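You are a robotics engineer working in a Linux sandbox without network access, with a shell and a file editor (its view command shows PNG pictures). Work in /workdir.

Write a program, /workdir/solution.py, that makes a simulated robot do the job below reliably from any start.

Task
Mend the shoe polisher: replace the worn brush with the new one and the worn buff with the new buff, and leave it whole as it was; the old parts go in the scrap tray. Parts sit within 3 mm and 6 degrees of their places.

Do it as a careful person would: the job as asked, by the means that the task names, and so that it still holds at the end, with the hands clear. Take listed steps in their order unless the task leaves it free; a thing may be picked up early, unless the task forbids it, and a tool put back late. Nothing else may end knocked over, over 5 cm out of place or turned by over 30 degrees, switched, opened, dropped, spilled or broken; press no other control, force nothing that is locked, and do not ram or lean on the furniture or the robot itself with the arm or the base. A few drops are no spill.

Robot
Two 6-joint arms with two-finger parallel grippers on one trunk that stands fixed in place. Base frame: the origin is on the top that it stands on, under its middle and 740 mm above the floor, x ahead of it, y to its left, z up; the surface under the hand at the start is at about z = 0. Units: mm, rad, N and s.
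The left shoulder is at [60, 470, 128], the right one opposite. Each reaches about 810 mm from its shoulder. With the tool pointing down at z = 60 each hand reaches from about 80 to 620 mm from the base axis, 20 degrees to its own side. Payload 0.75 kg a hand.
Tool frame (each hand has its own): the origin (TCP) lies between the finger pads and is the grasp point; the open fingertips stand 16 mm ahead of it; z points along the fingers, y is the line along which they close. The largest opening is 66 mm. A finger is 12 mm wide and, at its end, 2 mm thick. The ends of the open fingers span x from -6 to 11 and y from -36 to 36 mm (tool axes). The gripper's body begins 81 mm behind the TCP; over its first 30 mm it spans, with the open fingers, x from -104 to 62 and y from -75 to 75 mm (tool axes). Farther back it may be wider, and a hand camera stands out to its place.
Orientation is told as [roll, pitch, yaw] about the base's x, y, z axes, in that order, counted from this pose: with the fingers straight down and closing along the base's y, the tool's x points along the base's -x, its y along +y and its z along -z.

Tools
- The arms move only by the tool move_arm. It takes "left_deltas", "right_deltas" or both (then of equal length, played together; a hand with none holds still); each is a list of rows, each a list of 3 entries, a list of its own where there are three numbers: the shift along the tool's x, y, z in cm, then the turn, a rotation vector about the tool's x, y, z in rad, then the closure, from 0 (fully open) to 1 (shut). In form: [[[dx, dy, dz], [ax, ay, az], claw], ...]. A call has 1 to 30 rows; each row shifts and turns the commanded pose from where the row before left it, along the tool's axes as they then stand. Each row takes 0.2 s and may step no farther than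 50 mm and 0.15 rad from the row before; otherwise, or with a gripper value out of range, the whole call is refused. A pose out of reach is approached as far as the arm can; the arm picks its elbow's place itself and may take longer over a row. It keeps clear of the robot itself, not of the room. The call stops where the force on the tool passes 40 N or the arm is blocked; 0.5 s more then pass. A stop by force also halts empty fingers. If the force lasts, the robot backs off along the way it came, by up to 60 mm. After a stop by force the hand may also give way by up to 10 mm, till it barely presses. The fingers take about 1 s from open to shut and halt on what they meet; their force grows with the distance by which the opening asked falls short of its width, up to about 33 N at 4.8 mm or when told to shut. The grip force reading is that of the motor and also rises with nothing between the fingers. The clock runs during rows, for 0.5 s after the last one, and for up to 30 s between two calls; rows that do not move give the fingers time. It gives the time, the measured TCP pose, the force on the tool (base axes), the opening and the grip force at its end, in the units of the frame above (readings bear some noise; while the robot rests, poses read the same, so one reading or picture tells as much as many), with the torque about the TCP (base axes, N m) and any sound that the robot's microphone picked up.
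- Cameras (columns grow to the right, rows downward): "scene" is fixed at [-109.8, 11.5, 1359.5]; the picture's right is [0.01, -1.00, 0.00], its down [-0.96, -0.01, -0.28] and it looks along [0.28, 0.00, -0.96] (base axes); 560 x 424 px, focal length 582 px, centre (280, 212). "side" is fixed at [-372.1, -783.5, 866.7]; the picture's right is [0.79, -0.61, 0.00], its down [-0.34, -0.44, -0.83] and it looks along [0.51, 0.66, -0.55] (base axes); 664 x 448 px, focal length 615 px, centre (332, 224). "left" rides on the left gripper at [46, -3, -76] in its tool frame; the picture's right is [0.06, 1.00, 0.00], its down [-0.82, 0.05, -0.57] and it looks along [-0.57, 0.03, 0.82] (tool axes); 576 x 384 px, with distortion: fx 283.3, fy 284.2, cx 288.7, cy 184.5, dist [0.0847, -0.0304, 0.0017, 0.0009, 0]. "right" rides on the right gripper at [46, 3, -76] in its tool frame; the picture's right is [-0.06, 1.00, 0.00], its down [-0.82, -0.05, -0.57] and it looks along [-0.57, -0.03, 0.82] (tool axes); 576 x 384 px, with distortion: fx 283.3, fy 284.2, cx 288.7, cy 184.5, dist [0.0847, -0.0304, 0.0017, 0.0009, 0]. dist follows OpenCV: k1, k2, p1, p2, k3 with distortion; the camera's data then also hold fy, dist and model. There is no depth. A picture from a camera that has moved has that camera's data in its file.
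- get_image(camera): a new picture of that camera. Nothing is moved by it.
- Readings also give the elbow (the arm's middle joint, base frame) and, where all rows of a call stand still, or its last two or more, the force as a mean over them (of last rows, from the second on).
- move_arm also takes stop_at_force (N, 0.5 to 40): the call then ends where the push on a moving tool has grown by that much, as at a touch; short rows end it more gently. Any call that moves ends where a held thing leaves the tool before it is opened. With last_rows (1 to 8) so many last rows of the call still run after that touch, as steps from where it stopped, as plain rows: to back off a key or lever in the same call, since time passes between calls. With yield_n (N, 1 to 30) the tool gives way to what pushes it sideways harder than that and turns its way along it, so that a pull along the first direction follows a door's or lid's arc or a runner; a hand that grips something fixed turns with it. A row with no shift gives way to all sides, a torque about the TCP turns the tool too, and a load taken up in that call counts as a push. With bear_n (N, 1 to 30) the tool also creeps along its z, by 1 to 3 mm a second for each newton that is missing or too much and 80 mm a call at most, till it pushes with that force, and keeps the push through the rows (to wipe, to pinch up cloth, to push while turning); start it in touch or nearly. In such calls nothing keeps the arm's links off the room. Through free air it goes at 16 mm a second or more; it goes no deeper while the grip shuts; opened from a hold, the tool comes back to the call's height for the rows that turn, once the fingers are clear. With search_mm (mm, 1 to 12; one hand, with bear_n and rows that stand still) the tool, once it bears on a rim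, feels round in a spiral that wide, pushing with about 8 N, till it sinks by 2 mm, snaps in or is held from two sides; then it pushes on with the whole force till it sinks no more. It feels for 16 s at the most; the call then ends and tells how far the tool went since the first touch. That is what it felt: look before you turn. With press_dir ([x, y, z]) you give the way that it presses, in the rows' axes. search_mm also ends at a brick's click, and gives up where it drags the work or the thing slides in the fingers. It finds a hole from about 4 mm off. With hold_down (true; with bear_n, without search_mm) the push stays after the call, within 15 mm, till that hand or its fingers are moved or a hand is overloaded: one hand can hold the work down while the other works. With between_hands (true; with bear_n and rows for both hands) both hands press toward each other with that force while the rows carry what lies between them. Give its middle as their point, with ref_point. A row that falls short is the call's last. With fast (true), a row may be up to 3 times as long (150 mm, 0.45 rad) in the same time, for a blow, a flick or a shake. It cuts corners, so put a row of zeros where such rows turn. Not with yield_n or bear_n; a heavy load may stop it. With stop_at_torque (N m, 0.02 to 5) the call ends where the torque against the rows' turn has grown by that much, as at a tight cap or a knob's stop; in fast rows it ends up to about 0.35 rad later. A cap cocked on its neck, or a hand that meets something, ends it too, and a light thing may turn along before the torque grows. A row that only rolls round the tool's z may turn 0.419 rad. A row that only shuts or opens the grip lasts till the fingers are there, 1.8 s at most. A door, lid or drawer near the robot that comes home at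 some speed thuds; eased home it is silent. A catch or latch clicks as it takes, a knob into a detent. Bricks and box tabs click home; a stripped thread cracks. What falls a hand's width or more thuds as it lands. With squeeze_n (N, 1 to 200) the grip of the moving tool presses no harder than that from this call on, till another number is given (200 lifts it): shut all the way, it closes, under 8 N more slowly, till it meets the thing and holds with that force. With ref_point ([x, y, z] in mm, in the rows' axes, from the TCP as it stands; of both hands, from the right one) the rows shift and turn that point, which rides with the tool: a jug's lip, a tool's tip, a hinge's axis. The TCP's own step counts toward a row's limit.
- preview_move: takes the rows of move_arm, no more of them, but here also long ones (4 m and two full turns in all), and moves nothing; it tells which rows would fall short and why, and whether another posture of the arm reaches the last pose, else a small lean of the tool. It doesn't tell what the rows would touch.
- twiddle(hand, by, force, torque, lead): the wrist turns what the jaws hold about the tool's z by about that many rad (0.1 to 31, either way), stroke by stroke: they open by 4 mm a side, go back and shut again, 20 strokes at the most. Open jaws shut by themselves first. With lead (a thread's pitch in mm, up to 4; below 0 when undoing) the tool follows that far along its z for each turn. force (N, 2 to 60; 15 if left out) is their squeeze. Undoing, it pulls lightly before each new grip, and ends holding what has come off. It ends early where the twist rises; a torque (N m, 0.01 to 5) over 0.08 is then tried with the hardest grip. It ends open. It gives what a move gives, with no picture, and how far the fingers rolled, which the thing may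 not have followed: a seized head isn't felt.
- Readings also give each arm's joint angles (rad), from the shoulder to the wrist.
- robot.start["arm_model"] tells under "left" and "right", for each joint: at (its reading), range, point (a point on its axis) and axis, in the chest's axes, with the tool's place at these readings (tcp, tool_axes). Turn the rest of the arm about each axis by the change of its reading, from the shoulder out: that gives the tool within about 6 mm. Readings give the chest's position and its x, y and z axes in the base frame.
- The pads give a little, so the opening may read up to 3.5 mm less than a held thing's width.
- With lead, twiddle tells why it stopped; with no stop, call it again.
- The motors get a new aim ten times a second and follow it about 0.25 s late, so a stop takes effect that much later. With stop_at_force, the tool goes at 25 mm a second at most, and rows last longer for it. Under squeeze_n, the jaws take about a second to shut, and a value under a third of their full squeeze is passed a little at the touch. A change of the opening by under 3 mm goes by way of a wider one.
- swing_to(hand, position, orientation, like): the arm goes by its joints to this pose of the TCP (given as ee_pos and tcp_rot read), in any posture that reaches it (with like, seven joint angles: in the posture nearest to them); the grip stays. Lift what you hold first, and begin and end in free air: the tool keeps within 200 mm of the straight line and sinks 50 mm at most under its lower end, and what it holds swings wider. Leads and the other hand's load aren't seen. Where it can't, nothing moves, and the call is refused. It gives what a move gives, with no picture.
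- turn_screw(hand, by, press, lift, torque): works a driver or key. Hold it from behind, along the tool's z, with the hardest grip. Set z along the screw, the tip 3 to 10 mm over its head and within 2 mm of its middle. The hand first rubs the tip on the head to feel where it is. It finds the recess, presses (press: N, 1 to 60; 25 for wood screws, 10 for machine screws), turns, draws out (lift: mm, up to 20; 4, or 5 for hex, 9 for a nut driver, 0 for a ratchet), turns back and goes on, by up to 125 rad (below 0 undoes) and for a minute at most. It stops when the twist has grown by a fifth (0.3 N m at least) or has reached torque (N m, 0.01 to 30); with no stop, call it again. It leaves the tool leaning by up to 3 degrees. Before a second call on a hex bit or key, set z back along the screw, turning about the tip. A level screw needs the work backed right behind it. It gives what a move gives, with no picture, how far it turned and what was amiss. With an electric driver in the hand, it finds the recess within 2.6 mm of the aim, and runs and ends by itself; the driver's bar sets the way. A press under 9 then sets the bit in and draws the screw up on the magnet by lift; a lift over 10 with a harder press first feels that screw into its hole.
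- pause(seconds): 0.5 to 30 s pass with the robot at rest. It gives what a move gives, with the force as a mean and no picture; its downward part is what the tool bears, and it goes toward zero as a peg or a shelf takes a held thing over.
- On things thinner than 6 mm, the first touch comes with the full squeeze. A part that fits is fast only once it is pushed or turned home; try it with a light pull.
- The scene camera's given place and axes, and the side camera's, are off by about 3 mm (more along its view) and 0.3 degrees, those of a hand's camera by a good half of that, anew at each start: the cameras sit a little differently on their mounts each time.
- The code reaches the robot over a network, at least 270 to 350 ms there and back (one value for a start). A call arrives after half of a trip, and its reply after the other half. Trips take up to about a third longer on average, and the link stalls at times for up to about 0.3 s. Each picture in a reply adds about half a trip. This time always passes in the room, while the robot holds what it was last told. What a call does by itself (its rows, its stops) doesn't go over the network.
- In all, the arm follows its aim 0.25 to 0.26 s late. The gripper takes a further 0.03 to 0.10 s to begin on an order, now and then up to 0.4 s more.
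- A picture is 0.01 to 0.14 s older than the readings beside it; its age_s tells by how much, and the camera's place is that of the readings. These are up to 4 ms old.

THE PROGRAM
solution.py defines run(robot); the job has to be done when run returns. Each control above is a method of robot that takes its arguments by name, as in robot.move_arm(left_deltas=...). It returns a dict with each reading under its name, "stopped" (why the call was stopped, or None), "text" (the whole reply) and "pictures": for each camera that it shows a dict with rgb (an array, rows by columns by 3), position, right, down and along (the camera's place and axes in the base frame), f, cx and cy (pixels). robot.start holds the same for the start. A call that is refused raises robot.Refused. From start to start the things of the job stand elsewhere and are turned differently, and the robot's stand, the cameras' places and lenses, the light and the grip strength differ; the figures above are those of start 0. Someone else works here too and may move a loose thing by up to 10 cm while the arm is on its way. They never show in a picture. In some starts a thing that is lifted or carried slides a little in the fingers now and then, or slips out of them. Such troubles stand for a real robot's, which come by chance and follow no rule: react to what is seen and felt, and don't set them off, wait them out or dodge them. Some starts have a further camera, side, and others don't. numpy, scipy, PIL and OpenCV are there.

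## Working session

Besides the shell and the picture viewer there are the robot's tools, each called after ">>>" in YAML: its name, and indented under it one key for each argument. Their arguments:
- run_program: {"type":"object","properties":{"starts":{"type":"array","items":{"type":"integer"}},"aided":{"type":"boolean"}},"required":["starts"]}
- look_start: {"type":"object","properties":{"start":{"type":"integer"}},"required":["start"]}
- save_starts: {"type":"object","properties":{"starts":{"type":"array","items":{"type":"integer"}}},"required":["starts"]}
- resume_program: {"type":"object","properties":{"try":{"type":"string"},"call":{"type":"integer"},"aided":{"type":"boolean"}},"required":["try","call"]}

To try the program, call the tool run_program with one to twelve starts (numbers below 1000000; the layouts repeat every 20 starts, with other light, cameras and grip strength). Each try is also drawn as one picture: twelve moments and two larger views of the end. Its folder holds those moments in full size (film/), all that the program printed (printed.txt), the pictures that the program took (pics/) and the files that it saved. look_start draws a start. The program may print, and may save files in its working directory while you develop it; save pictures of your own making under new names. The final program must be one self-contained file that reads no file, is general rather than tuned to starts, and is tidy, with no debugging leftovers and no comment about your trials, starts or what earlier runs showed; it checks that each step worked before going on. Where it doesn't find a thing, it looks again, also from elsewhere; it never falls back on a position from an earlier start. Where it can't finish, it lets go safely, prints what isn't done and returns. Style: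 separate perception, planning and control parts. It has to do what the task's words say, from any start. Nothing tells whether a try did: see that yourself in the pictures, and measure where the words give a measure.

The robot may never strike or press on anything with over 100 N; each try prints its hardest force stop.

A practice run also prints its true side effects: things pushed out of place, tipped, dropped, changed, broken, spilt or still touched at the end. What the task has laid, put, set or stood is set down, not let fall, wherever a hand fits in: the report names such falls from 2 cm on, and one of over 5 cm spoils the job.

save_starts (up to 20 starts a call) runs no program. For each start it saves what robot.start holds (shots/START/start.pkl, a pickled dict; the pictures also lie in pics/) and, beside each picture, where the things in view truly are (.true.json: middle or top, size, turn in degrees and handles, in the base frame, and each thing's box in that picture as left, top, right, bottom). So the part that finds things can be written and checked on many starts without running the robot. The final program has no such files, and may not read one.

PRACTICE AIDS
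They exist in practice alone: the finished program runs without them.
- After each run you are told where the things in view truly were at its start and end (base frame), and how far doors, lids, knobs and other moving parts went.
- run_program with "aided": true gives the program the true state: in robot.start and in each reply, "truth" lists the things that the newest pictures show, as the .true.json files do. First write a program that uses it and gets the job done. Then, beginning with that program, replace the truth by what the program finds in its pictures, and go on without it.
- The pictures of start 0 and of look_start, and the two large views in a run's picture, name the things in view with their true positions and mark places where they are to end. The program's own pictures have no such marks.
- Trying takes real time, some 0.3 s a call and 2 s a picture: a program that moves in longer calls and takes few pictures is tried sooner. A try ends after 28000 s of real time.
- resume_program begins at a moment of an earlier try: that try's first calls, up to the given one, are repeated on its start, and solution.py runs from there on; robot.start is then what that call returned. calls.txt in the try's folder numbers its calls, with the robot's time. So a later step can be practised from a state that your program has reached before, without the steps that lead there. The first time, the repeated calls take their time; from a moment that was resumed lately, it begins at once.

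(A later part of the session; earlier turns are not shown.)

```bash
cd /workdir && cat src/j_job.py
```

```text
# =============================================================================
# The job
# =============================================================================
SURE = 0.42
"""The least score of an outline that counts as a sighting."""


class Job:
    def __init__(self, robot):
        self.robot = robot
        left, right = Arm(robot, "left"), Arm(robot, "right")
        self.room = Room([left.linkage.shoulder, right.linkage.shoulder])
        self.hands = [Hand(self.room, left, right), Hand(self.room, right, left)]
        self.stands = {name: Stand(picture) for name, picture in robot.start["pictures"].items()
                       if name in ("scene", "side")}
        self.overview, self.ends = None, []
        self.to_do = ["replacing the brush", "replacing the buff"]

    def do(self):
        self.take_stock()
        for end in self.ends:
            Repair(self, end).do()
            self.to_do.pop(0)

    def look_from(self, name):
        return View(self.robot.get_image(camera=name)["pictures"][name], self.stands[name])

    def rest(self, hand):
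        hand.travel(hand.plan.rest())

    def lookouts(self):
        """Fresh pictures of the bench: from the fixed cameras first, then from the hands."""
        for name in self.stands:
            yield self.look_from(name)
        for hand in self.hands:
            side = np.sign(hand.arm.linkage.shoulder[1])
            for x, y in itertools.product((230, 390), (60, 270)):
                view = hand.view_from(hand.plan.viewpoint(np.array([x, y * side, 0.0]), 430, 1.25))
                if view is not None:
                    yield view
            self.rest(hand)

    def find_figure(self, figure, height, name):
        for view in itertools.chain([self.overview], self.lookouts()):
            fit = figure.find(view, height)
            if fit.score > 0.4:
                return fit.pose
        raise Failure(f"the {name} is nowhere to be seen")

    def take_stock(self):
        """Find the things of the job, and calibrate the arms."""
        room = self.room
        for hand in self.hands:
            self.rest(hand)
        self.overview = self.look_from("scene")
        room.polisher = self.find_figure(POLISHER_FIGURE, AXIS_HEIGHT, "polisher")
        if room.polisher.axis[1] < 0:
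            room.polisher = room.polisher.flipped()
        room.tray = self.find_figure(TRAY_FIGURE, TRAY_HALF[0], "scrap tray")
        new = {name: Part("new " + name, WHEEL, None, WHEEL_FIGURES[colour])
               for name, colour in (("brush", "brown"), ("buff", "yellow"))}
        for part in new.values():
            place_in_cradle(part, self.find_figure(part.figure, CRADLED_HEIGHT, part.name))
        self.set_up_ends(["brush", "buff"], new)

        survey = Survey()
        survey.add(self.overview)
        for shift in (0, 40):
            for hand, end in zip(self.hands, self.ends):
                if survey.support.get(hand.arm.linkage, 0) < 6:
                    self.tour(hand, end.pose.moved(AHEAD * shift), survey)
            survey.adjust()
        fit = find_polisher(survey.views[1:], room.polisher)
        if fit.score < SURE or min(survey.support.get(hand.arm.linkage, 0) for hand in self.hands) < 4:
            raise Failure("the polisher cannot be located well enough")
        room.polisher = fit.pose
        room.tray = TRAY_FIGURE.match([self.overview], room.tray, 20, 0.1).pose
        for part in new.values():
            place_in_cradle(part, part.figure.match([self.overview], part.pose, 20, 0.2).pose)
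        left, right = (rim_lightness(survey.views, fit.pose.along(side * WHEEL.seat)) for side in (1, -1))
        self.set_up_ends(["brush", "buff"] if left >= right else ["buff", "brush"], new)
        self.ends.sort(key=lambda end: end.name != "brush")
        room.note_clutter(survey.points)

    def set_up_ends(self, names, new):
        poses = self.room.polisher, self.room.polisher.flipped()
        self.ends = [End(name, pose, new[name]) for name, pose in zip(names, poses)]
        self.room.parts = [part for end in self.ends for part in (end.worn, end.spacer, end.cap, end.new)]

    def tour(self, hand, end, survey):
        for pose in hand.plan.survey_poses(end):
            view = hand.view_from(pose)
            if view is not None:
                survey.add(view)
        self.rest(hand)

    def keep_up(self):
        """See whether someone has moved the tray or a new wheel."""
        view = self.look_from("scene")
        self.room.tray = followed(view, TRAY_FIGURE, self.room.tray, 0.25)
        for end in self.ends:
            if is_cradled(end.new):
                place_in_cradle(end.new, followed(view, end.new.figure, end.new.pose, 0.55))
        return view

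    def stand_clear(self):
        """Put down whatever is still held, and take both hands away."""
        for hand in self.hands:
            for _ in range(3):
                try:
                    if hand.arm.held is not None:
                        self.put_down(hand)
                    self.rest(hand)
                    break
                except Mishap as mishap:
                    print(f"The {hand.arm.side} hand is not yet clear: {mishap}.")
                    hand.plan.shun()
                    hand.withdraw()

    def is_bare(self, points):
        """Whether the table was seen to be free at these points."""
        view = self.overview
        seen = view.sample(view.coloured("table").astype(np.float32), view.project(points * [1, 1, 0])[None])
        return bool(view.shows(points).all() and seen.mean() > 0.8)

    def check_hold(self, arm, watcher):
        """See, with the watching arm's camera, how the part sits in the arm's fingers."""
        part = arm.held
        fit = find_in_hand(watcher.look(), part.kind, part.pose, self.room.screens([part]))
        if fit.score > SURE:
            part.pose = regular(fit.pose, arm.pose)
            arm.hold = arm.pose.inverse() * part.pose

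    def put_down(self, hand):
        """Set the held part down on a free spot of the table."""
        arm, part = hand.arm, hand.arm.held
        side = np.sign(arm.linkage.shoulder[1]) * self.room.polisher.axis
        near = self.room.polisher.p + 150 * side - 110 * AHEAD
        tool = hand.plan.parking(near, self.is_bare) or hand.plan.parking(near, lambda points: True)
        if tool is None:
            raise Mishap(f"there is no room to put the {part.name} down")
        hand.travel(tool.moved(UP * 25))
        if part.kind is not WHEEL:
            self.check_hold(arm, arm)
        hand.set_down(tool, 0.0)
        hand.let_go()
        part.pose = settled(part.kind, part.pose)
        hand.line(arm.pose.along(-STANDOFF).moved(UP * 10))


def place_in_cradle(part, pose):
    part.pose = Pose(pose.p * [1, 1, 0] + UP * CRADLED_HEIGHT, frame(level(pose.axis)))
    if not part.dropped:
        part.cradle = part.pose.moved(UP * (13 - CRADLED_HEIGHT))


def is_cradled(part):
    return part.cradle is not None and abs(part.pose.p[2] - CRADLED_HEIGHT) < 4 and abs(part.pose.axis[2]) < 0.2


def followed(view, figure, pose, least):
    """A thing's pose, changed only if the picture clearly shows it somewhere else."""
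    evidence, area = figure.cover([view], pose, np.zeros((1, 3)))
    fit = figure.match([view], pose, 120, 0.6)
    return fit.pose if fit.score > max(evidence[0] / area + 0.06, least) else pose


class Repair:
    """The work on one end of the shaft, by the hand on that side; the other hand lends its camera."""

    def __init__(self, job, end):
        self.job, self.room, self.end = job, job.room, end
        self.hand, self.helper = job.hands if end.pose.axis[1] > 0 else job.hands[::-1]
        self.arm, self.plan = self.hand.arm, self.hand.plan

    def do(self):
        end = self.end
        self.job.rest(self.helper)
        for step, part in ((self.make_way, end.new), (self.park, end.cap), (self.park, end.spacer),
                           (self.make_way, end.new), (self.scrap, end.worn),
                           (self.mount, end.new), (self.mount, end.spacer), (self.mount, end.cap)):
            try:
                self.persist(step, part)
            except Failure as trouble:
                if part is not end.worn or end.carries(part) or self.arm.held is part:
                    raise
                print(f"Not done: laying the {part.name} in the tray, because {trouble}.")
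        self.job.rest(self.hand)

    def persist(self, step, part):
        for _ in range(9):
            try:
                return step(part)
            except Mishap as mishap:
                print(f"Trying again: {mishap}.")
                self.plan.shun()
        raise Failure(f"the {part.name} could not be handled")

    # -- finding ------------------------------------------------------------------------------
    def sight(self, part, view):
        """The part's pose, if the view shows it at or next to where it is thought to be."""
        screens = self.room.screens([part])
        if part.figure is not None and not on_face(part.pose):
            fit = part.figure.match([view], part.pose, 14, 0.2)
        elif self.end.carries(part):
            fit = find_on_shaft([view], self.end, part, screens)
        else:
            fit = find_resting([view], part.kind, [part.pose], 20, screens)
        return fit.pose if fit.score > SURE else None

    def is_faint(self, part):
        """Whether the part is a worn wheel on its rim, which shows nothing sharp to the hand that takes it."""
        return part is self.end.worn and not on_face(part.pose)

    def locate(self, part):
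        """See where a part that was just let go has come to rest."""
        pose = self.sight(part, self.arm.look())
        if pose is None:
            self.seek(part)
        else:
            part.pose = pose

    def seek(self, part):
        """Look for a part that is not where it was thought to be."""
        part.lost, tried = True, []
        if self.seek_on_shaft(part):
            return
        for view in filter(None, self.views_round(part)):
            for guess in self.candidates(part, view):
                if all(np.linalg.norm(guess.p - place) > 12 for place in tried):
                    tried.append(guess.p)
                    if self.confirm(part, guess, view):
                        return
        raise Failure(f"the {part.name} is nowhere to be seen")

    def view_of(self, target, distance, elevation, away=None):
        return self.hand.view_from(self.plan.viewpoint(target, distance, elevation, away))

    def views_round(self, part):
        """Pictures of the table, from where the part was last outward."""
        place = part.pose.p * [1, 1, 0]
        if part.kind is WHEEL and not on_face(part.pose):
            for yaw, elevation in ((0, 0.95), (1.6, 0.8), (-1.6, 0.8), (0.8, 0.7), (-0.8, 0.7)):
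                yield self.view_of(place + UP * WHEEL.radius, 290, elevation, turn(UP * yaw) @ part.pose.axis)
        for shift in grid(450, 170):
            if on_bench(place + shift):
                yield self.view_of(place + shift, 270, 1.2)

    def seek_on_shaft(self, part):
        end = self.end
        if Solid(end.pose.along(150), [30, 45]).distances(part.pose.p) > 0:
            return False
        view = self.view_of(end.pose.along(160).p, 170, 0.8, end.pose.axis)
        fit = view and find_on_shaft([view], end, part, self.room.screens([part]))
        if fit and fit.score > SURE:
            part.pose, part.lost = fit.pose, False
        return not part.lost

    def strays(self, part, views):
        """The poses, away from all known things, at which the views show something like the part."""
        view, screens = views[-1], self.room.screens([part])
        if part.kind is WHEEL:
            fits = [fit for fit in find_wheels(views, screens) if figure_of(view, fit.pose) is part.figure]
        else:
            fits = find_strays(view, part.kind, self.room.floor, screens)
        return [fit.pose for fit in fits if fit.score > 0.5
                and self.room.distances(fit.pose.apply([0 * UP, part.kind.half * UP]), [part]).min() > 5]

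    def candidates(self, part, view):
        """Poses at which the view may show a lost part."""
        poses = self.strays(part, [view])[:3]
        if part.figure is not None:
            fit = part.figure.find(view, CRADLED_HEIGHT)
            poses += [fit.pose] if fit.score > SURE else []
        return poses

    def confirm(self, part, guess, first_view):
        """Take a close look at a place where the lost part may be."""
        elevation, away = (0.95, None) if on_face(guess) else (0.7, guess.axis)
        view = self.view_of(guess.p, 130 + 1.5 * part.kind.radius, elevation, away)
        if view is None:
            return False
        views = [first_view, view]
        if part.kind is not WHEEL:
            guesses = [guess] + resting_poses(part.kind, guess.p, self.room.floor(guess.p))
            fit = find_resting(views, part.kind, guesses, 20, self.room.screens([part]))
            poses = [fit.pose] if fit.score > SURE else []
        else:
            poses = self.strays(part, views)
            if part.figure is not None and not poses:
                fit = part.figure.match(views, guess, 20, 0.3)
                poses = [fit.pose] if fit.score > 0.6 else []
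        if poses:
            part.pose, part.lost = poses[0], False
            if is_cradled(part):
                place_in_cradle(part, part.pose)
        return not part.lost

    # -- taking -------------------------------------------------------------------------------
    def take_hold(self, part):
        """Find the part and shut the fingers on it."""
        hand, arm = self.hand, self.arm
        if arm.held is part:
            return
        arm.grip(66)
        for _ in range(4):
            if part.lost or (self.is_faint(part) and not self.end.carries(part)):
                self.seek(part)
            planned, tool = part.pose, self.plan.grasp(part, self.end.carries(part))
            hand.travel(tool and tool.along(-STANDOFF))
            if self.is_faint(part):
                break
            pose = self.sight(part, arm.look())
            if pose is None:
                part.lost = True
                continue
            part.pose = pose
            if np.linalg.norm(pose.p - planned.p) < 10 and (pose.axis @ planned.axis > 0.9 or on_face(pose)):
                break
        else:
            raise Mishap(f"the {part.name} keeps out of sight")
        tool = self.plan.grasp_like(part, planned, tool)
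        arm.grip(opening_for(part))
        hand.settle(tool.along(-STANDOFF), 3)
        hand.close_on(part, tool)

    def fetch(self, part):
        """Take the part and draw it off the shaft, or lift it from where it rests."""
        hand, end, held = self.hand, self.end, self.arm.held is part
        self.take_hold(part)
        if end.carries(part):
            for more in (0, 8):
                out = PIN_TIP + 7 + part.kind.half - end.place_of(part.pose)
                if out > 3:
                    hand.line(self.arm.pose.moved(end.pose.axis * (out + more)), 5, limit=30, free=False)
            if end.carries(part):
                raise Mishap(f"the {part.name} does not come off")
        elif not held:
            hand.line(self.arm.pose.moved(UP * (30 if part.kind is WHEEL else 20)), 8, free=False)

    def fetch_by_faces(self, wheel):
        """Fetch a wheel; one that lay flat is passed to the other hand and back, to free its bore."""
        if self.helper.arm.held is not wheel:
            self.post_helper()
            self.fetch(wheel)
            if on_face(self.arm.hold):
                self.helper.take_from(self.hand)
        if self.helper.arm.held is wheel:
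            self.hand.take_from(self.helper)
            self.job.rest(self.hand)
            self.post_helper()

    def post_helper(self):
        """Put the other hand where its camera sees the hub of a wheel that is held before the shaft."""
        end = self.end.pose
        self.helper.travel(self.helper.plan.viewpoint(end.along(PIN_TIP + 14).p, 375, 0.61, -end.axis - 0.25 * AHEAD))

    # -- steps --------------------------------------------------------------------------------
    def make_way(self, part):
        """Slide the new wheel aside in its cradle if it stands in the way of the parts that come off."""
        self.job.keep_up()
        if np.linalg.norm(self.plan.way_making(self.end)) < 6:
            return
        self.take_hold(part)
        shift = self.plan.way_making(self.end)
        if np.any(shift):
            self.hand.line(self.arm.pose.moved(shift + 3 * unit(shift)), 4, limit=20, free=False)
        self.hand.let_go()
        place_in_cradle(part, part.pose)
        self.hand.withdraw()

    def park(self, part):
        self.fetch(part)
        self.job.put_down(self.hand)
        self.locate(part)

    def scrap(self, part):
        """Lay the worn wheel in the tray."""
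        hand, arm, room = self.hand, self.arm, self.room
        self.fetch(part)
        tray = None
        while tray is not room.tray:
            tray = room.tray
            plan = self.plan.scrapping(part, arm.hold, self.tray_halves())
            plan = plan or self.plan.scrapping(part, arm.hold, (-1, 1))
            if plan is None:
                raise Mishap("there is no room in the tray")
            tool, entry, out, resting = plan
            hand.travel(tool.moved(entry))
            self.job.keep_up()
        hand.settle(tool.moved(entry), 2.0)
        hand.set_down(tool, TRAY_FLOOR)
        hand.let_go(66)
        part.pose = resting
        hand.line(arm.pose.moved(out), 6, free=False)
        hand.line(arm.pose.along(-20).moved(UP * 35))
        self.locate(part)
        if room.within_tray(part.pose.p) < 25:
            raise Mishap(f"the {part.name} is not in the tray")

    def tray_halves(self):
        """The halves of the tray that this hand may fill and still leave the other hand one that it can use."""
        waiting = [end.worn for end in self.job.ends if end is not self.end and end.carries(end.worn)]
        hold = hold_for(WHEEL, 0).inverse()
        return [half for half in (-1, 1) if all(self.helper.plan.scrapping(worn, hold, [-half]) for worn in waiting)]

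    def mount(self, part):
        """Slide the part onto the shaft and push it home."""
        hand, arm, end, kind = self.hand, self.arm, self.end, part.kind
        if kind is WHEEL:
            self.job.keep_up()
            self.fetch_by_faces(part)
        else:
            self.fetch(part)
        plan = self.plan.mounting(end)
        if plan is None:
            self.job.put_down(hand)
            raise Mishap(f"the {part.name} is badly held")
        arm.hold, seat = plan
        before = seat.along(kind.short_of(PIN_TIP + 13))
        hand.travel(before.moved(UP * 15) * arm.hold.inverse())
        for aside in PROBES:
            self.job.check_hold(arm, self.helper.arm if kind is WHEEL else arm)
            offset = seat.R @ np.append(aside, 0)
            hand.settle(before.moved(offset) * arm.hold.inverse(), 1.5)
            if self.push_home(part, seat.moved(offset)):
                break
            hand.line(before * arm.hold.inverse(), 5, free=False)
        else:
            raise Mishap(f"the {part.name} does not go onto the shaft")
        hand.let_go()
        part.pose = end.pose.along(end.place_of(part.pose))
        hand.withdraw()
        pose = self.sight(part, arm.look())
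        if pose is None or end.place_of(pose) > kind.seat + (1.5 if kind is CAP else 6):
            raise Mishap(f"the {part.name} is not in its place")
        self.job.rest(self.helper)

    def push_home(self, part, seat):
        """Bring the held part over the pin and to its seat; tell whether it got there."""
        hand, arm, kind = self.hand, self.arm, part.kind

        def short():
            return self.end.place_of(part.pose) - kind.seat

        def tool(distance):
            return seat.along(distance) * arm.hold.inverse()

        gate = kind.short_of(PIN_TIP if kind is CAP else SHOULDER)
        if not hand.approach(tool(gate + 3.5), 12):
            return False
        hand.line(tool(4 if kind is CAP else -2), 3, 12, free=False)
        while kind is WHEEL and short() > gate - 5 and arm.feel_in(-seat.axis):
            pass
        if short() > gate - 5:
            return False
        if kind is CAP:
            hand.press(-seat.axis, 22)
            return True
        if short() > 2:
            seat = Pose(part.pose.p - seat.axis * short(), seat.R)
            hand.line(tool(short() + 2), free=False)
            hand.line(tool(-2), 3, 18, free=False)
        return short() < 3.5


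PROBES = [(0, 0), (0, 0), (1.5, 0), (-1.5, 0), (0, 1.5), (0, -1.5)]


def run(robot):
    job = Job(robot)
    try:
        job.do()
    except (Failure, Mishap, robot.Refused) as trouble:
        print(f"Not done: {' and '.join(job.to_do)}, because {trouble}.")
    job.stand_clear()
```

>>> run_program:
  starts: [40,41,42,43,44,45,46,47,48,49]
  aided: false

```text
start 40: the program ran to its end; ended at 627 s after 291 calls; force stops 0; side effects: none; picture: runs/030_start40/film.png
truly, at the start (base frame, mm): new brush middle [403.0, 326.0, 63.0], turned 5.0 degrees; shaft spacer middle [235.0, 170.0, 95.0], turned 90.0 degrees; new buff middle [274.0, -289.0, 63.0], turned 31.0 degrees; shaft spacer middle [235.0, -120.0, 95.0], turned -90.0 degrees; end cap middle [235.0, 190.0, 95.0], turned 90.0 degrees; end cap middle [235.0, -140.0, 95.0], turned 90.0 degrees; worn brush middle [235.0, 144.0, 95.0], turned 90.0 degrees; worn buff middle [235.0, -94.0, 95.0], turned -90.0 degrees; scrap tray top [405.0, 25.0, 4.0], turned -90.0 degrees; scrap tray middle [405.0, 25.0, 15.0], turned -90.0 degrees; wheel cradle middle [403.0, 326.0, 13.0], turned -85.0 degrees; wheel cradle middle [274.0, -289.0, 13.0], turned -59.0 degrees; leaflet middle [584.0, 25.0, 133.0], turned -90.0 degrees; shoe nozzle middle [301.0, 535.0, 43.0], turned -90.0 degrees; short air tube middle [410.0, 535.0, 45.0], turned -90.0 degrees
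truly, at the end (base frame, mm): new brush middle [235.0, 144.0, 95.0], turned 0.0 degrees; shaft spacer middle [235.0, 169.0, 95.0], turned 0.0 degrees; new buff middle [235.0, -94.0, 95.0], turned -180.0 degrees; shaft spacer middle [235.0, -119.0, 95.0], turned 0.0 degrees; end cap middle [235.0, 190.0, 95.0], turned 0.0 degrees; end cap middle [235.0, -140.0, 95.0], turned 0.0 degrees; worn brush middle [408.0, 102.0, 22.0], turned 89.0 degrees; worn buff middle [408.0, -49.0, 22.0], turned 90.0 degrees; scrap tray top [405.0, 25.0, 4.0], turned -90.0 degrees; shoe nozzle middle [301.0, 535.0, 43.0], turned -90.0 degrees; short air tube middle [410.0, 535.0, 45.0], turned -90.0 degrees; shoe nozzle middle [301.0, 615.0, 43.0], turned -90.0 degrees; long air tube middle [410.0, 615.0, 70.0], turned -90.0 degrees; wheel cradle middle [274.0, -289.0, 13.0], turned -59.0 degrees; timer knob middle [195.0, 535.0, 9.0], turned -90.0 degrees; wheel cradle middle [403.0, 325.0, 13.0], turned -85.0 degrees

start 41: the program ran to its end; ended at 646 s after 293 calls; force stops 0; side effects: none; picture: runs/030_start41/film.png
truly, at the start (base frame, mm): new brush middle [387.0, 355.0, 63.0], turned -18.0 degrees; shaft spacer middle [285.0, 170.0, 95.0], turned 90.0 degrees; new buff middle [498.0, -277.0, 63.0], turned -14.0 degrees; shaft spacer middle [285.0, -120.0, 95.0], turned -90.0 degrees; end cap middle [285.0, 190.0, 95.0], turned 90.0 degrees; end cap middle [285.0, -140.0, 95.0], turned 90.0 degrees; worn brush middle [285.0, 144.0, 95.0], turned 90.0 degrees; worn buff middle [285.0, -94.0, 95.0], turned -90.0 degrees; scrap tray top [455.0, 25.0, 4.0], turned -90.0 degrees; scrap tray middle [455.0, 25.0, 15.0], turned -90.0 degrees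; wheel cradle middle [387.0, 355.0, 13.0], turned -108.0 degrees; wheel cradle middle [498.0, -277.0, 13.0], turned -104.0 degrees; leaflet middle [638.0, 62.0, 133.0], turned -90.0 degrees
truly, at the end (base frame, mm): new brush middle [285.0, 144.0, 95.0], turned 0.0 degrees; shaft spacer middle [285.0, 169.0, 95.0], turned -180.0 degrees; new buff middle [285.0, -94.0, 95.0], turned -180.0 degrees; shaft spacer middle [285.0, -119.0, 95.0], turned 0.0 degrees; end cap middle [285.0, 190.0, 95.0], turned 0.0 degrees; end cap middle [285.0, -140.0, 95.0], turned 0.0 degrees; worn brush middle [459.0, 101.0, 22.0], turned 90.0 degrees; worn buff middle [458.0, -40.0, 22.0], turned 89.0 degrees; scrap tray top [455.0, 25.0, 4.0], turned -90.0 degrees; shoe nozzle middle [351.0, 535.0, 43.0], turned -90.0 degrees; timer knob middle [245.0, 535.0, 9.0], turned -90.0 degrees; shoe nozzle middle [351.0, 615.0, 43.0], turned -90.0 degrees; wheel cradle middle [387.0, 355.0, 13.0], turned -108.0 degrees; short air tube middle [460.0, 535.0, 45.0], turned -90.0 degrees; wheel cradle middle [498.0, -277.0, 13.0], turned -104.0 degrees

start 42: the program ran to its end; ended at 613 s after 287 calls; force stops 0; side effects: none; picture: runs/030_start42/film.png
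truly, at the start (base frame, mm): new brush middle [349.0, 215.0, 63.0], turned -23.0 degrees; shaft spacer middle [235.0, 120.0, 95.0], turned 90.0 degrees; new buff middle [355.0, -244.0, 63.0], turned -13.0 degrees; shaft spacer middle [235.0, -170.0, 95.0], turned -90.0 degrees; end cap middle [235.0, 140.0, 95.0], turned 90.0 degrees; end cap middle [235.0, -190.0, 95.0], turned 90.0 degrees; worn brush middle [235.0, 94.0, 95.0], turned 90.0 degrees; worn buff middle [235.0, -144.0, 95.0], turned -90.0 degrees; scrap tray top [405.0, -25.0, 4.0], turned -90.0 degrees; wheel cradle middle [355.0, -244.0, 13.0], turned -103.0 degrees; wheel cradle middle [349.0, 215.0, 13.0], turned -113.0 degrees; scrap tray middle [405.0, -25.0, 15.0], turned -90.0 degrees; leaflet middle [586.0, -39.0, 133.0], turned -90.0 degrees
truly, at the end (base frame, mm): new brush middle [235.0, 94.0, 95.0], turned 0.0 degrees; shaft spacer middle [235.0, 119.0, 95.0], turned 0.0 degrees; new buff middle [235.0, -144.0, 95.0], turned 180.0 degrees; shaft spacer middle [235.0, -169.0, 95.0], turned 180.0 degrees; end cap middle [235.0, 140.0, 95.0], turned 180.0 degrees; end cap middle [235.0, -190.0, 95.0], turned 0.0 degrees; worn brush middle [406.0, -83.0, 22.0], turned 90.0 degrees; worn buff middle [405.0, 41.0, 22.0], turned 90.0 degrees; scrap tray top [405.0, -25.0, 4.0], turned -90.0 degrees; shoe nozzle middle [301.0, 485.0, 43.0], turned -90.0 degrees; shoe nozzle middle [301.0, 565.0, 43.0], turned -90.0 degrees; short air tube middle [410.0, 485.0, 45.0], turned -90.0 degrees; long air tube middle [410.0, 565.0, 70.0], turned -90.0 degrees; timer knob middle [195.0, 485.0, 9.0], turned -90.0 degrees; scent cartridge middle [195.0, 565.0, 20.0], turned -90.0 degrees; wheel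 cradle middle [355.0, -244.0, 13.0], turned -103.0 degrees

start 43: the program ran to its end; ended at 650 s after 294 calls; force stops 0; side effects: none; picture: runs/030_start43/film.png
truly, at the start (base frame, mm): new brush middle [225.0, 252.0, 63.0], turned 40.0 degrees; shaft spacer middle [235.0, 70.0, 95.0], turned 90.0 degrees; new buff middle [315.0, -390.0, 63.0], turned 37.0 degrees; shaft spacer middle [235.0, -220.0, 95.0], turned -90.0 degrees; end cap middle [235.0, 90.0, 95.0], turned 90.0 degrees; end cap middle [235.0, -240.0, 95.0], turned 90.0 degrees; worn brush middle [235.0, 44.0, 95.0], turned 90.0 degrees; worn buff middle [235.0, -194.0, 95.0], turned -90.0 degrees; scrap tray top [405.0, -75.0, 4.0], turned -90.0 degrees; scrap tray middle [405.0, -75.0, 15.0], turned -90.0 degrees; wheel cradle middle [225.0, 252.0, 13.0], turned -50.0 degrees; leaflet middle [592.0, -72.0, 133.0], turned -91.0 degrees; wheel cradle middle [315.0, -390.0, 13.0], turned -53.0 degrees; shoe nozzle middle [301.0, 435.0, 43.0], turned -90.0 degrees; short air tube middle [410.0, 435.0, 45.0], turned -90.0 degrees
truly, at the end (base frame, mm): new brush middle [235.0, 44.0, 95.0], turned 0.0 degrees; shaft spacer middle [235.0, 69.0, 95.0], turned 0.0 degrees; new buff middle [235.0, -194.0, 95.0], turned 180.0 degrees; shaft spacer middle [235.0, -219.0, 95.0], turned 0.0 degrees; end cap middle [235.0, 90.0, 95.0], turned 180.0 degrees; end cap middle [235.0, -240.0, 95.0], turned 179.0 degrees; worn brush middle [406.0, 1.0, 22.0], turned 90.0 degrees; worn buff middle [407.0, -140.0, 22.0], turned 90.0 degrees; scrap tray top [405.0, -75.0, 4.0], turned -90.0 degrees; shoe nozzle middle [301.0, 435.0, 43.0], turned -90.0 degrees; shoe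 nozzle middle [301.0, 515.0, 43.0], turned -90.0 degrees; long air tube middle [410.0, 515.0, 70.0], turned -90.0 degrees; short air tube middle [410.0, 435.0, 45.0], turned -90.0 degrees; wheel cradle middle [315.0, -390.0, 13.0], turned -53.0 degrees; scent cartridge middle [195.0, 515.0, 20.0], turned -90.0 degrees; timer knob middle [195.0, 435.0, 9.0], turned -90.0 degrees

start 44: the program ran to its end; ended at 657 s after 298 calls; force stops 0; side effects: none; picture: runs/030_start44/film.png
truly, at the start (base frame, mm): new brush middle [397.0, 231.0, 63.0], turned 32.0 degrees; shaft spacer middle [235.0, 170.0, 95.0], turned 90.0 degrees; new buff middle [287.0, -319.0, 63.0], turned 7.0 degrees; shaft spacer middle [235.0, -120.0, 95.0], turned -90.0 degrees; end cap middle [235.0, 190.0, 95.0], turned 90.0 degrees; end cap middle [235.0, -140.0, 95.0], turned 90.0 degrees; worn brush middle [235.0, 144.0, 95.0], turned 90.0 degrees; worn buff middle [235.0, -94.0, 95.0], turned -90.0 degrees; scrap tray top [378.0, -55.0, 4.0], turned -99.0 degrees; scrap tray middle [378.0, -55.0, 15.0], turned -99.0 degrees; wheel cradle middle [397.0, 231.0, 13.0], turned -58.0 degrees; wheel cradle middle [287.0, -319.0, 13.0], turned -83.0 degrees; leaflet middle [586.0, 27.0, 133.0], turned -90.0 degrees
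truly, at the end (base frame, mm): new brush middle [235.0, 144.0, 95.0], turned 0.0 degrees; shaft spacer middle [235.0, 169.0, 95.0], turned 1.0 degrees; new buff middle [235.0, -94.0, 95.0], turned 0.0 degrees; shaft spacer middle [235.0, -119.0, 95.0], turned 0.0 degrees; end cap middle [235.0, 190.0, 95.0], turned 180.0 degrees; end cap middle [235.0, -140.0, 95.0], turned 0.0 degrees; worn brush middle [389.0, 8.0, 22.0], turned 81.0 degrees; worn buff middle [367.0, -129.0, 22.0], turned 102.0 degrees; scrap tray top [378.0, -55.0, 4.0], turned -99.0 degrees; shoe nozzle middle [301.0, 535.0, 43.0], turned -90.0 degrees; short air tube middle [410.0, 535.0, 45.0], turned -90.0 degrees; wheel cradle middle [287.0, -319.0, 13.0], turned -83.0 degrees; shoe nozzle middle [301.0, 615.0, 43.0], turned -90.0 degrees; long air tube middle [410.0, 615.0, 70.0], turned -90.0 degrees; timer knob middle [195.0, 535.0, 9.0], turned -90.0 degrees; scent cartridge middle [195.0, 615.0, 20.0], turned -90.0 degrees

start 45: the program ran to its end; ended at 637 s after 289 calls; force stops 0; side effects: none; picture: runs/030_start45/film.png
truly, at the start (base frame, mm): new brush middle [279.0, 282.0, 63.0], turned -38.0 degrees; shaft spacer middle [235.0, 170.0, 95.0], turned 90.0 degrees; new buff middle [286.0, -353.0, 63.0], turned -20.0 degrees; shaft spacer middle [235.0, -120.0, 95.0], turned -90.0 degrees; end cap middle [235.0, 190.0, 95.0], turned 90.0 degrees; end cap middle [235.0, -140.0, 95.0], turned 90.0 degrees; worn brush middle [235.0, 144.0, 95.0], turned 90.0 degrees; worn buff middle [235.0, -94.0, 95.0], turned -90.0 degrees; scrap tray top [405.0, 25.0, 4.0], turned -90.0 degrees; wheel cradle middle [279.0, 282.0, 13.0], turned -128.0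 degrees; scrap tray middle [405.0, 25.0, 15.0], turned -90.0 degrees; leaflet middle [584.0, 25.0, 133.0], turned -90.0 degrees; wheel cradle middle [286.0, -353.0, 13.0], turned -110.0 degrees; shoe nozzle middle [301.0, 535.0, 43.0], turned -90.0 degrees; short air tube middle [410.0, 535.0, 45.0], turned -90.0 degrees
truly, at the end (base frame, mm): new brush middle [235.0, 144.0, 95.0], turned 0.0 degrees; shaft spacer middle [235.0, 169.0, 95.0], turned 180.0 degrees; new buff middle [235.0, -94.0, 95.0], turned -180.0 degrees; shaft spacer middle [235.0, -119.0, 95.0], turned 0.0 degrees; end cap middle [235.0, 190.0, 95.0], turned 180.0 degrees; end cap middle [235.0, -140.0, 95.0], turned 0.0 degrees; worn brush middle [407.0, 94.0, 22.0], turned 89.0 degrees; worn buff middle [404.0, -47.0, 22.0], turned 90.0 degrees; scrap tray top [405.0, 25.0, 4.0], turned -90.0 degrees; shoe nozzle middle [301.0, 535.0, 43.0], turned -90.0 degrees; short air tube middle [410.0, 535.0, 45.0], turned -90.0 degrees; wheel cradle middle [286.0, -353.0, 13.0], turned -110.0 degrees; shoe nozzle middle [301.0, 615.0, 43.0], turned -90.0 degrees; long air tube middle [410.0, 615.0, 70.0], turned -90.0 degrees; timer knob middle [195.0, 535.0, 9.0], turned -90.0 degrees; wheel cradle middle [279.0, 282.0, 13.0], turned -128.0 degrees

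start 46: the program ran to its end; ended at 616 s after 280 calls; force stops 0; side effects: none; picture: runs/030_start46/film.png
truly, at the start (base frame, mm): new brush middle [360.0, 341.0, 63.0], turned 1.0 degrees; shaft spacer middle [285.0, 120.0, 95.0], turned 90.0 degrees; new buff middle [425.0, -354.0, 63.0], turned 29.0 degrees; shaft spacer middle [285.0, -170.0, 95.0], turned -90.0 degrees; end cap middle [285.0, 140.0, 95.0], turned 90.0 degrees; end cap middle [285.0, -190.0, 95.0], turned 90.0 degrees; worn brush middle [285.0, 94.0, 95.0], turned 90.0 degrees; worn buff middle [285.0, -144.0, 95.0], turned -90.0 degrees; scrap tray top [439.0, -125.0, 4.0], turned -86.0 degrees; scrap tray middle [439.0, -125.0, 15.0], turned -86.0 degrees; wheel cradle middle [360.0, 341.0, 13.0], turned -89.0 degrees; wheel cradle middle [425.0, -354.0, 13.0], turned -61.0 degrees; leaflet middle [637.0, -38.0, 133.0], turned -91.0 degrees
truly, at the end (base frame, mm): new brush middle [285.0, 94.0, 95.0], turned 0.0 degrees; shaft spacer middle [285.0, 119.0, 95.0], turned -180.0 degrees; new buff middle [285.0, -144.0, 95.0], turned -180.0 degrees; shaft spacer middle [285.0, -169.0, 95.0], turned 0.0 degrees; end cap middle [285.0, 140.0, 95.0], turned 180.0 degrees; end cap middle [285.0, -190.0, 95.0], turned -1.0 degrees; worn brush middle [436.0, -55.0, 22.0], turned 95.0 degrees; worn buff middle [447.0, -186.0, 22.0], turned -87.0 degrees; scrap tray top [439.0, -125.0, 4.0], turned -86.0 degrees; shoe nozzle middle [351.0, 485.0, 43.0], turned -90.0 degrees; shoe nozzle middle [351.0, 565.0, 43.0], turned -90.0 degrees; timer knob middle [245.0, 485.0, 9.0], turned -90.0 degrees; short air tube middle [460.0, 485.0, 45.0], turned -90.0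 degrees; long air tube middle [460.0, 565.0, 70.0], turned -90.0 degrees; scent cartridge middle [245.0, 565.0, 20.0], turned -90.0 degrees; wheel cradle middle [360.0, 341.0, 13.0], turned -89.0 degrees

start 47: the program ran to its end; ended at 669 s after 308 calls; force stops 0; side effects: none; picture: runs/030_start47/film.png
truly, at the start (base frame, mm): new brush middle [316.0, 270.0, 63.0], turned -30.0 degrees; shaft spacer middle [285.0, 170.0, 95.0], turned 90.0 degrees; new buff middle [338.0, -319.0, 63.0], turned 21.0 degrees; shaft spacer middle [285.0, -120.0, 95.0], turned -90.0 degrees; end cap middle [285.0, 190.0, 95.0], turned 90.0 degrees; end cap middle [285.0, -140.0, 95.0], turned 90.0 degrees; worn brush middle [285.0, 144.0, 95.0], turned 90.0 degrees; worn buff middle [285.0, -94.0, 95.0], turned -90.0 degrees; scrap tray top [428.0, -59.0, 4.0], turned 83.0 degrees; scrap tray middle [428.0, -59.0, 15.0], turned 83.0 degrees; wheel cradle middle [316.0, 270.0, 13.0], turned -120.0 degrees; wheel cradle middle [338.0, -319.0, 13.0], turned -69.0 degrees; leaflet middle [634.0, 25.0, 133.0], turned -90.0 degrees
truly, at the end (base frame, mm): new brush middle [285.0, 144.0, 95.0], turned -180.0 degrees; shaft spacer middle [285.0, 169.0, 95.0], turned 180.0 degrees; new buff middle [285.0, -94.0, 95.0], turned 180.0 degrees; shaft spacer middle [285.0, -119.0, 95.0], turned 0.0 degrees; end cap middle [285.0, 190.0, 95.0], turned 180.0 degrees; end cap middle [285.0, -140.0, 95.0], turned 0.0 degrees; worn brush middle [437.0, 13.0, 22.0], turned 84.0 degrees; worn buff middle [419.0, -134.0, 22.0], turned 105.0 degrees; scrap tray top [428.0, -59.0, 4.0], turned 83.0 degrees; shoe nozzle middle [351.0, 535.0, 43.0], turned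 -90.0 degrees; shoe nozzle middle [351.0, 615.0, 43.0], turned -90.0 degrees; wheel cradle middle [338.0, -319.0, 13.0], turned -69.0 degrees; timer knob middle [245.0, 535.0, 9.0], turned -90.0 degrees; short air tube middle [460.0, 535.0, 45.0], turned -90.0 degrees; wheel cradle middle [315.0, 286.0, 13.0], turned -120.0 degrees; long air tube middle [460.0, 615.0, 70.0], turned -90.0 degrees

start 48: the program ran to its end; ended at 645 s after 297 calls; force stops 0; side effects: none; picture: runs/030_start48/film.png
truly, at the start (base frame, mm): new brush middle [280.0, 312.0, 63.0], turned 39.0 degrees; shaft spacer middle [235.0, 170.0, 95.0], turned 90.0 degrees; new buff middle [401.0, -284.0, 63.0], turned -27.0 degrees; shaft spacer middle [235.0, -120.0, 95.0], turned -90.0 degrees; end cap middle [235.0, 190.0, 95.0], turned 90.0 degrees; end cap middle [235.0, -140.0, 95.0], turned 90.0 degrees; worn brush middle [235.0, 144.0, 95.0], turned 90.0 degrees; worn buff middle [235.0, -94.0, 95.0], turned -90.0 degrees; scrap tray top [405.0, 25.0, 4.0], turned -90.0 degrees; wheel cradle middle [280.0, 312.0, 13.0], turned -51.0 degrees; scrap tray middle [405.0, 25.0, 15.0], turned -90.0 degrees; wheel cradle middle [401.0, -284.0, 13.0], turned -117.0 degrees; leaflet middle [588.0, 30.0, 133.0], turned -91.0 degrees; shoe nozzle middle [301.0, 535.0, 43.0], turned -90.0 degrees; short air tube middle [410.0, 535.0, 45.0], turned -90.0 degrees
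truly, at the end (base frame, mm): new brush middle [235.0, 144.0, 95.0], turned 0.0 degrees; shaft spacer middle [235.0, 169.0, 95.0], turned -180.0 degrees; new buff middle [235.0, -94.0, 95.0], turned 180.0 degrees; shaft spacer middle [235.0, -119.0, 95.0], turned 0.0 degrees; end cap middle [235.0, 190.0, 95.0], turned 180.0 degrees; end cap middle [235.0, -140.0, 95.0], turned 0.0 degrees; worn brush middle [406.0, 96.0, 22.0], turned 92.0 degrees; worn buff middle [405.0, -53.0, 22.0], turned 88.0 degrees; scrap tray top [405.0, 25.0, 4.0], turned -90.0 degrees; shoe nozzle middle [301.0, 535.0, 43.0], turned -90.0 degrees; short air tube middle [410.0, 535.0, 45.0], turned -90.0 degrees; shoe nozzle middle [301.0, 615.0, 43.0], turned -90.0 degrees; wheel cradle middle [280.0, 312.0, 13.0], turned -51.0 degrees; timer knob middle [195.0, 535.0, 9.0], turned -90.0 degrees; wheel cradle middle [401.0, -284.0, 13.0], turned -117.0 degrees; scent cartridge middle [195.0, 615.0, 20.0], turned -90.0 degrees

start 49: the program ran to its end; ended at 645 s after 295 calls; force stops 0; side effects: none; picture: runs/030_start49/film.png
truly, at the start (base frame, mm): new brush middle [384.0, 216.0, 63.0], turned -26.0 degrees; shaft spacer middle [285.0, 20.0, 95.0], turned 90.0 degrees; new buff middle [480.0, -425.0, 63.0], turned -22.0 degrees; shaft spacer middle [285.0, -270.0, 95.0], turned -90.0 degrees; end cap middle [285.0, 40.0, 95.0], turned 90.0 degrees; end cap middle [285.0, -290.0, 95.0], turned 90.0 degrees; worn brush middle [285.0, -6.0, 95.0], turned 90.0 degrees; worn buff middle [285.0, -244.0, 95.0], turned -90.0 degrees; scrap tray top [455.0, -125.0, 4.0], turned -90.0 degrees; long air tube middle [460.0, 465.0, 70.0], turned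 -90.0 degrees; shoe nozzle middle [351.0, 465.0, 43.0], turned -90.0 degrees; shoe nozzle middle [351.0, 385.0, 43.0], turned -90.0 degrees; short air tube middle [460.0, 385.0, 45.0], turned -90.0 degrees; timer knob middle [245.0, 385.0, 9.0], turned -90.0 degrees; shoe dryer base middle [350.0, 695.0, 38.0], turned -90.0 degrees; scrap tray middle [455.0, -125.0, 15.0], turned -90.0 degrees
truly, at the end (base frame, mm): new brush middle [285.0, -6.0, 95.0], turned -180.0 degrees; shaft spacer middle [285.0, 19.0, 95.0], turned 0.0 degrees; new buff middle [285.0, -244.0, 95.0], turned 180.0 degrees; shaft spacer middle [285.0, -269.0, 95.0], turned 180.0 degrees; end cap middle [285.0, 40.0, 95.0], turned 180.0 degrees; end cap middle [285.0, -290.0, 95.0], turned 0.0 degrees; worn brush middle [458.0, -62.0, 22.0], turned 76.0 degrees; worn buff middle [456.0, -194.0, 22.0], turned 88.0 degrees; scrap tray top [455.0, -125.0, 4.0], turned -90.0 degrees; shoe nozzle middle [351.0, 465.0, 43.0], turned -90.0 degrees; shoe nozzle middle [351.0, 385.0, 43.0], turned -90.0 degrees; long air tube middle [460.0, 465.0, 70.0], turned -90.0 degrees; timer knob middle [245.0, 385.0, 9.0], turned -90.0 degrees; short air tube middle [460.0, 385.0, 45.0], turned -90.0 degrees; wheel cradle middle [480.0, -425.0, 13.0], turned -112.0 degrees; wheel cradle middle [384.0, 216.0, 13.0], turned -116.0 degrees
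```

```bash
cd /workdir && for d in runs/030_*; do echo "== $d"; cat $d/printed.txt; done; md5sum solution.py
```

```text
== runs/030_start40
== runs/030_start41
== runs/030_start42
== runs/030_start43
== runs/030_start44
== runs/030_start45
== runs/030_start46
== runs/030_start47
== runs/030_start48
== runs/030_start49
b4419cd5b08a08376bf9d9a5dae6d265  solution.py
```

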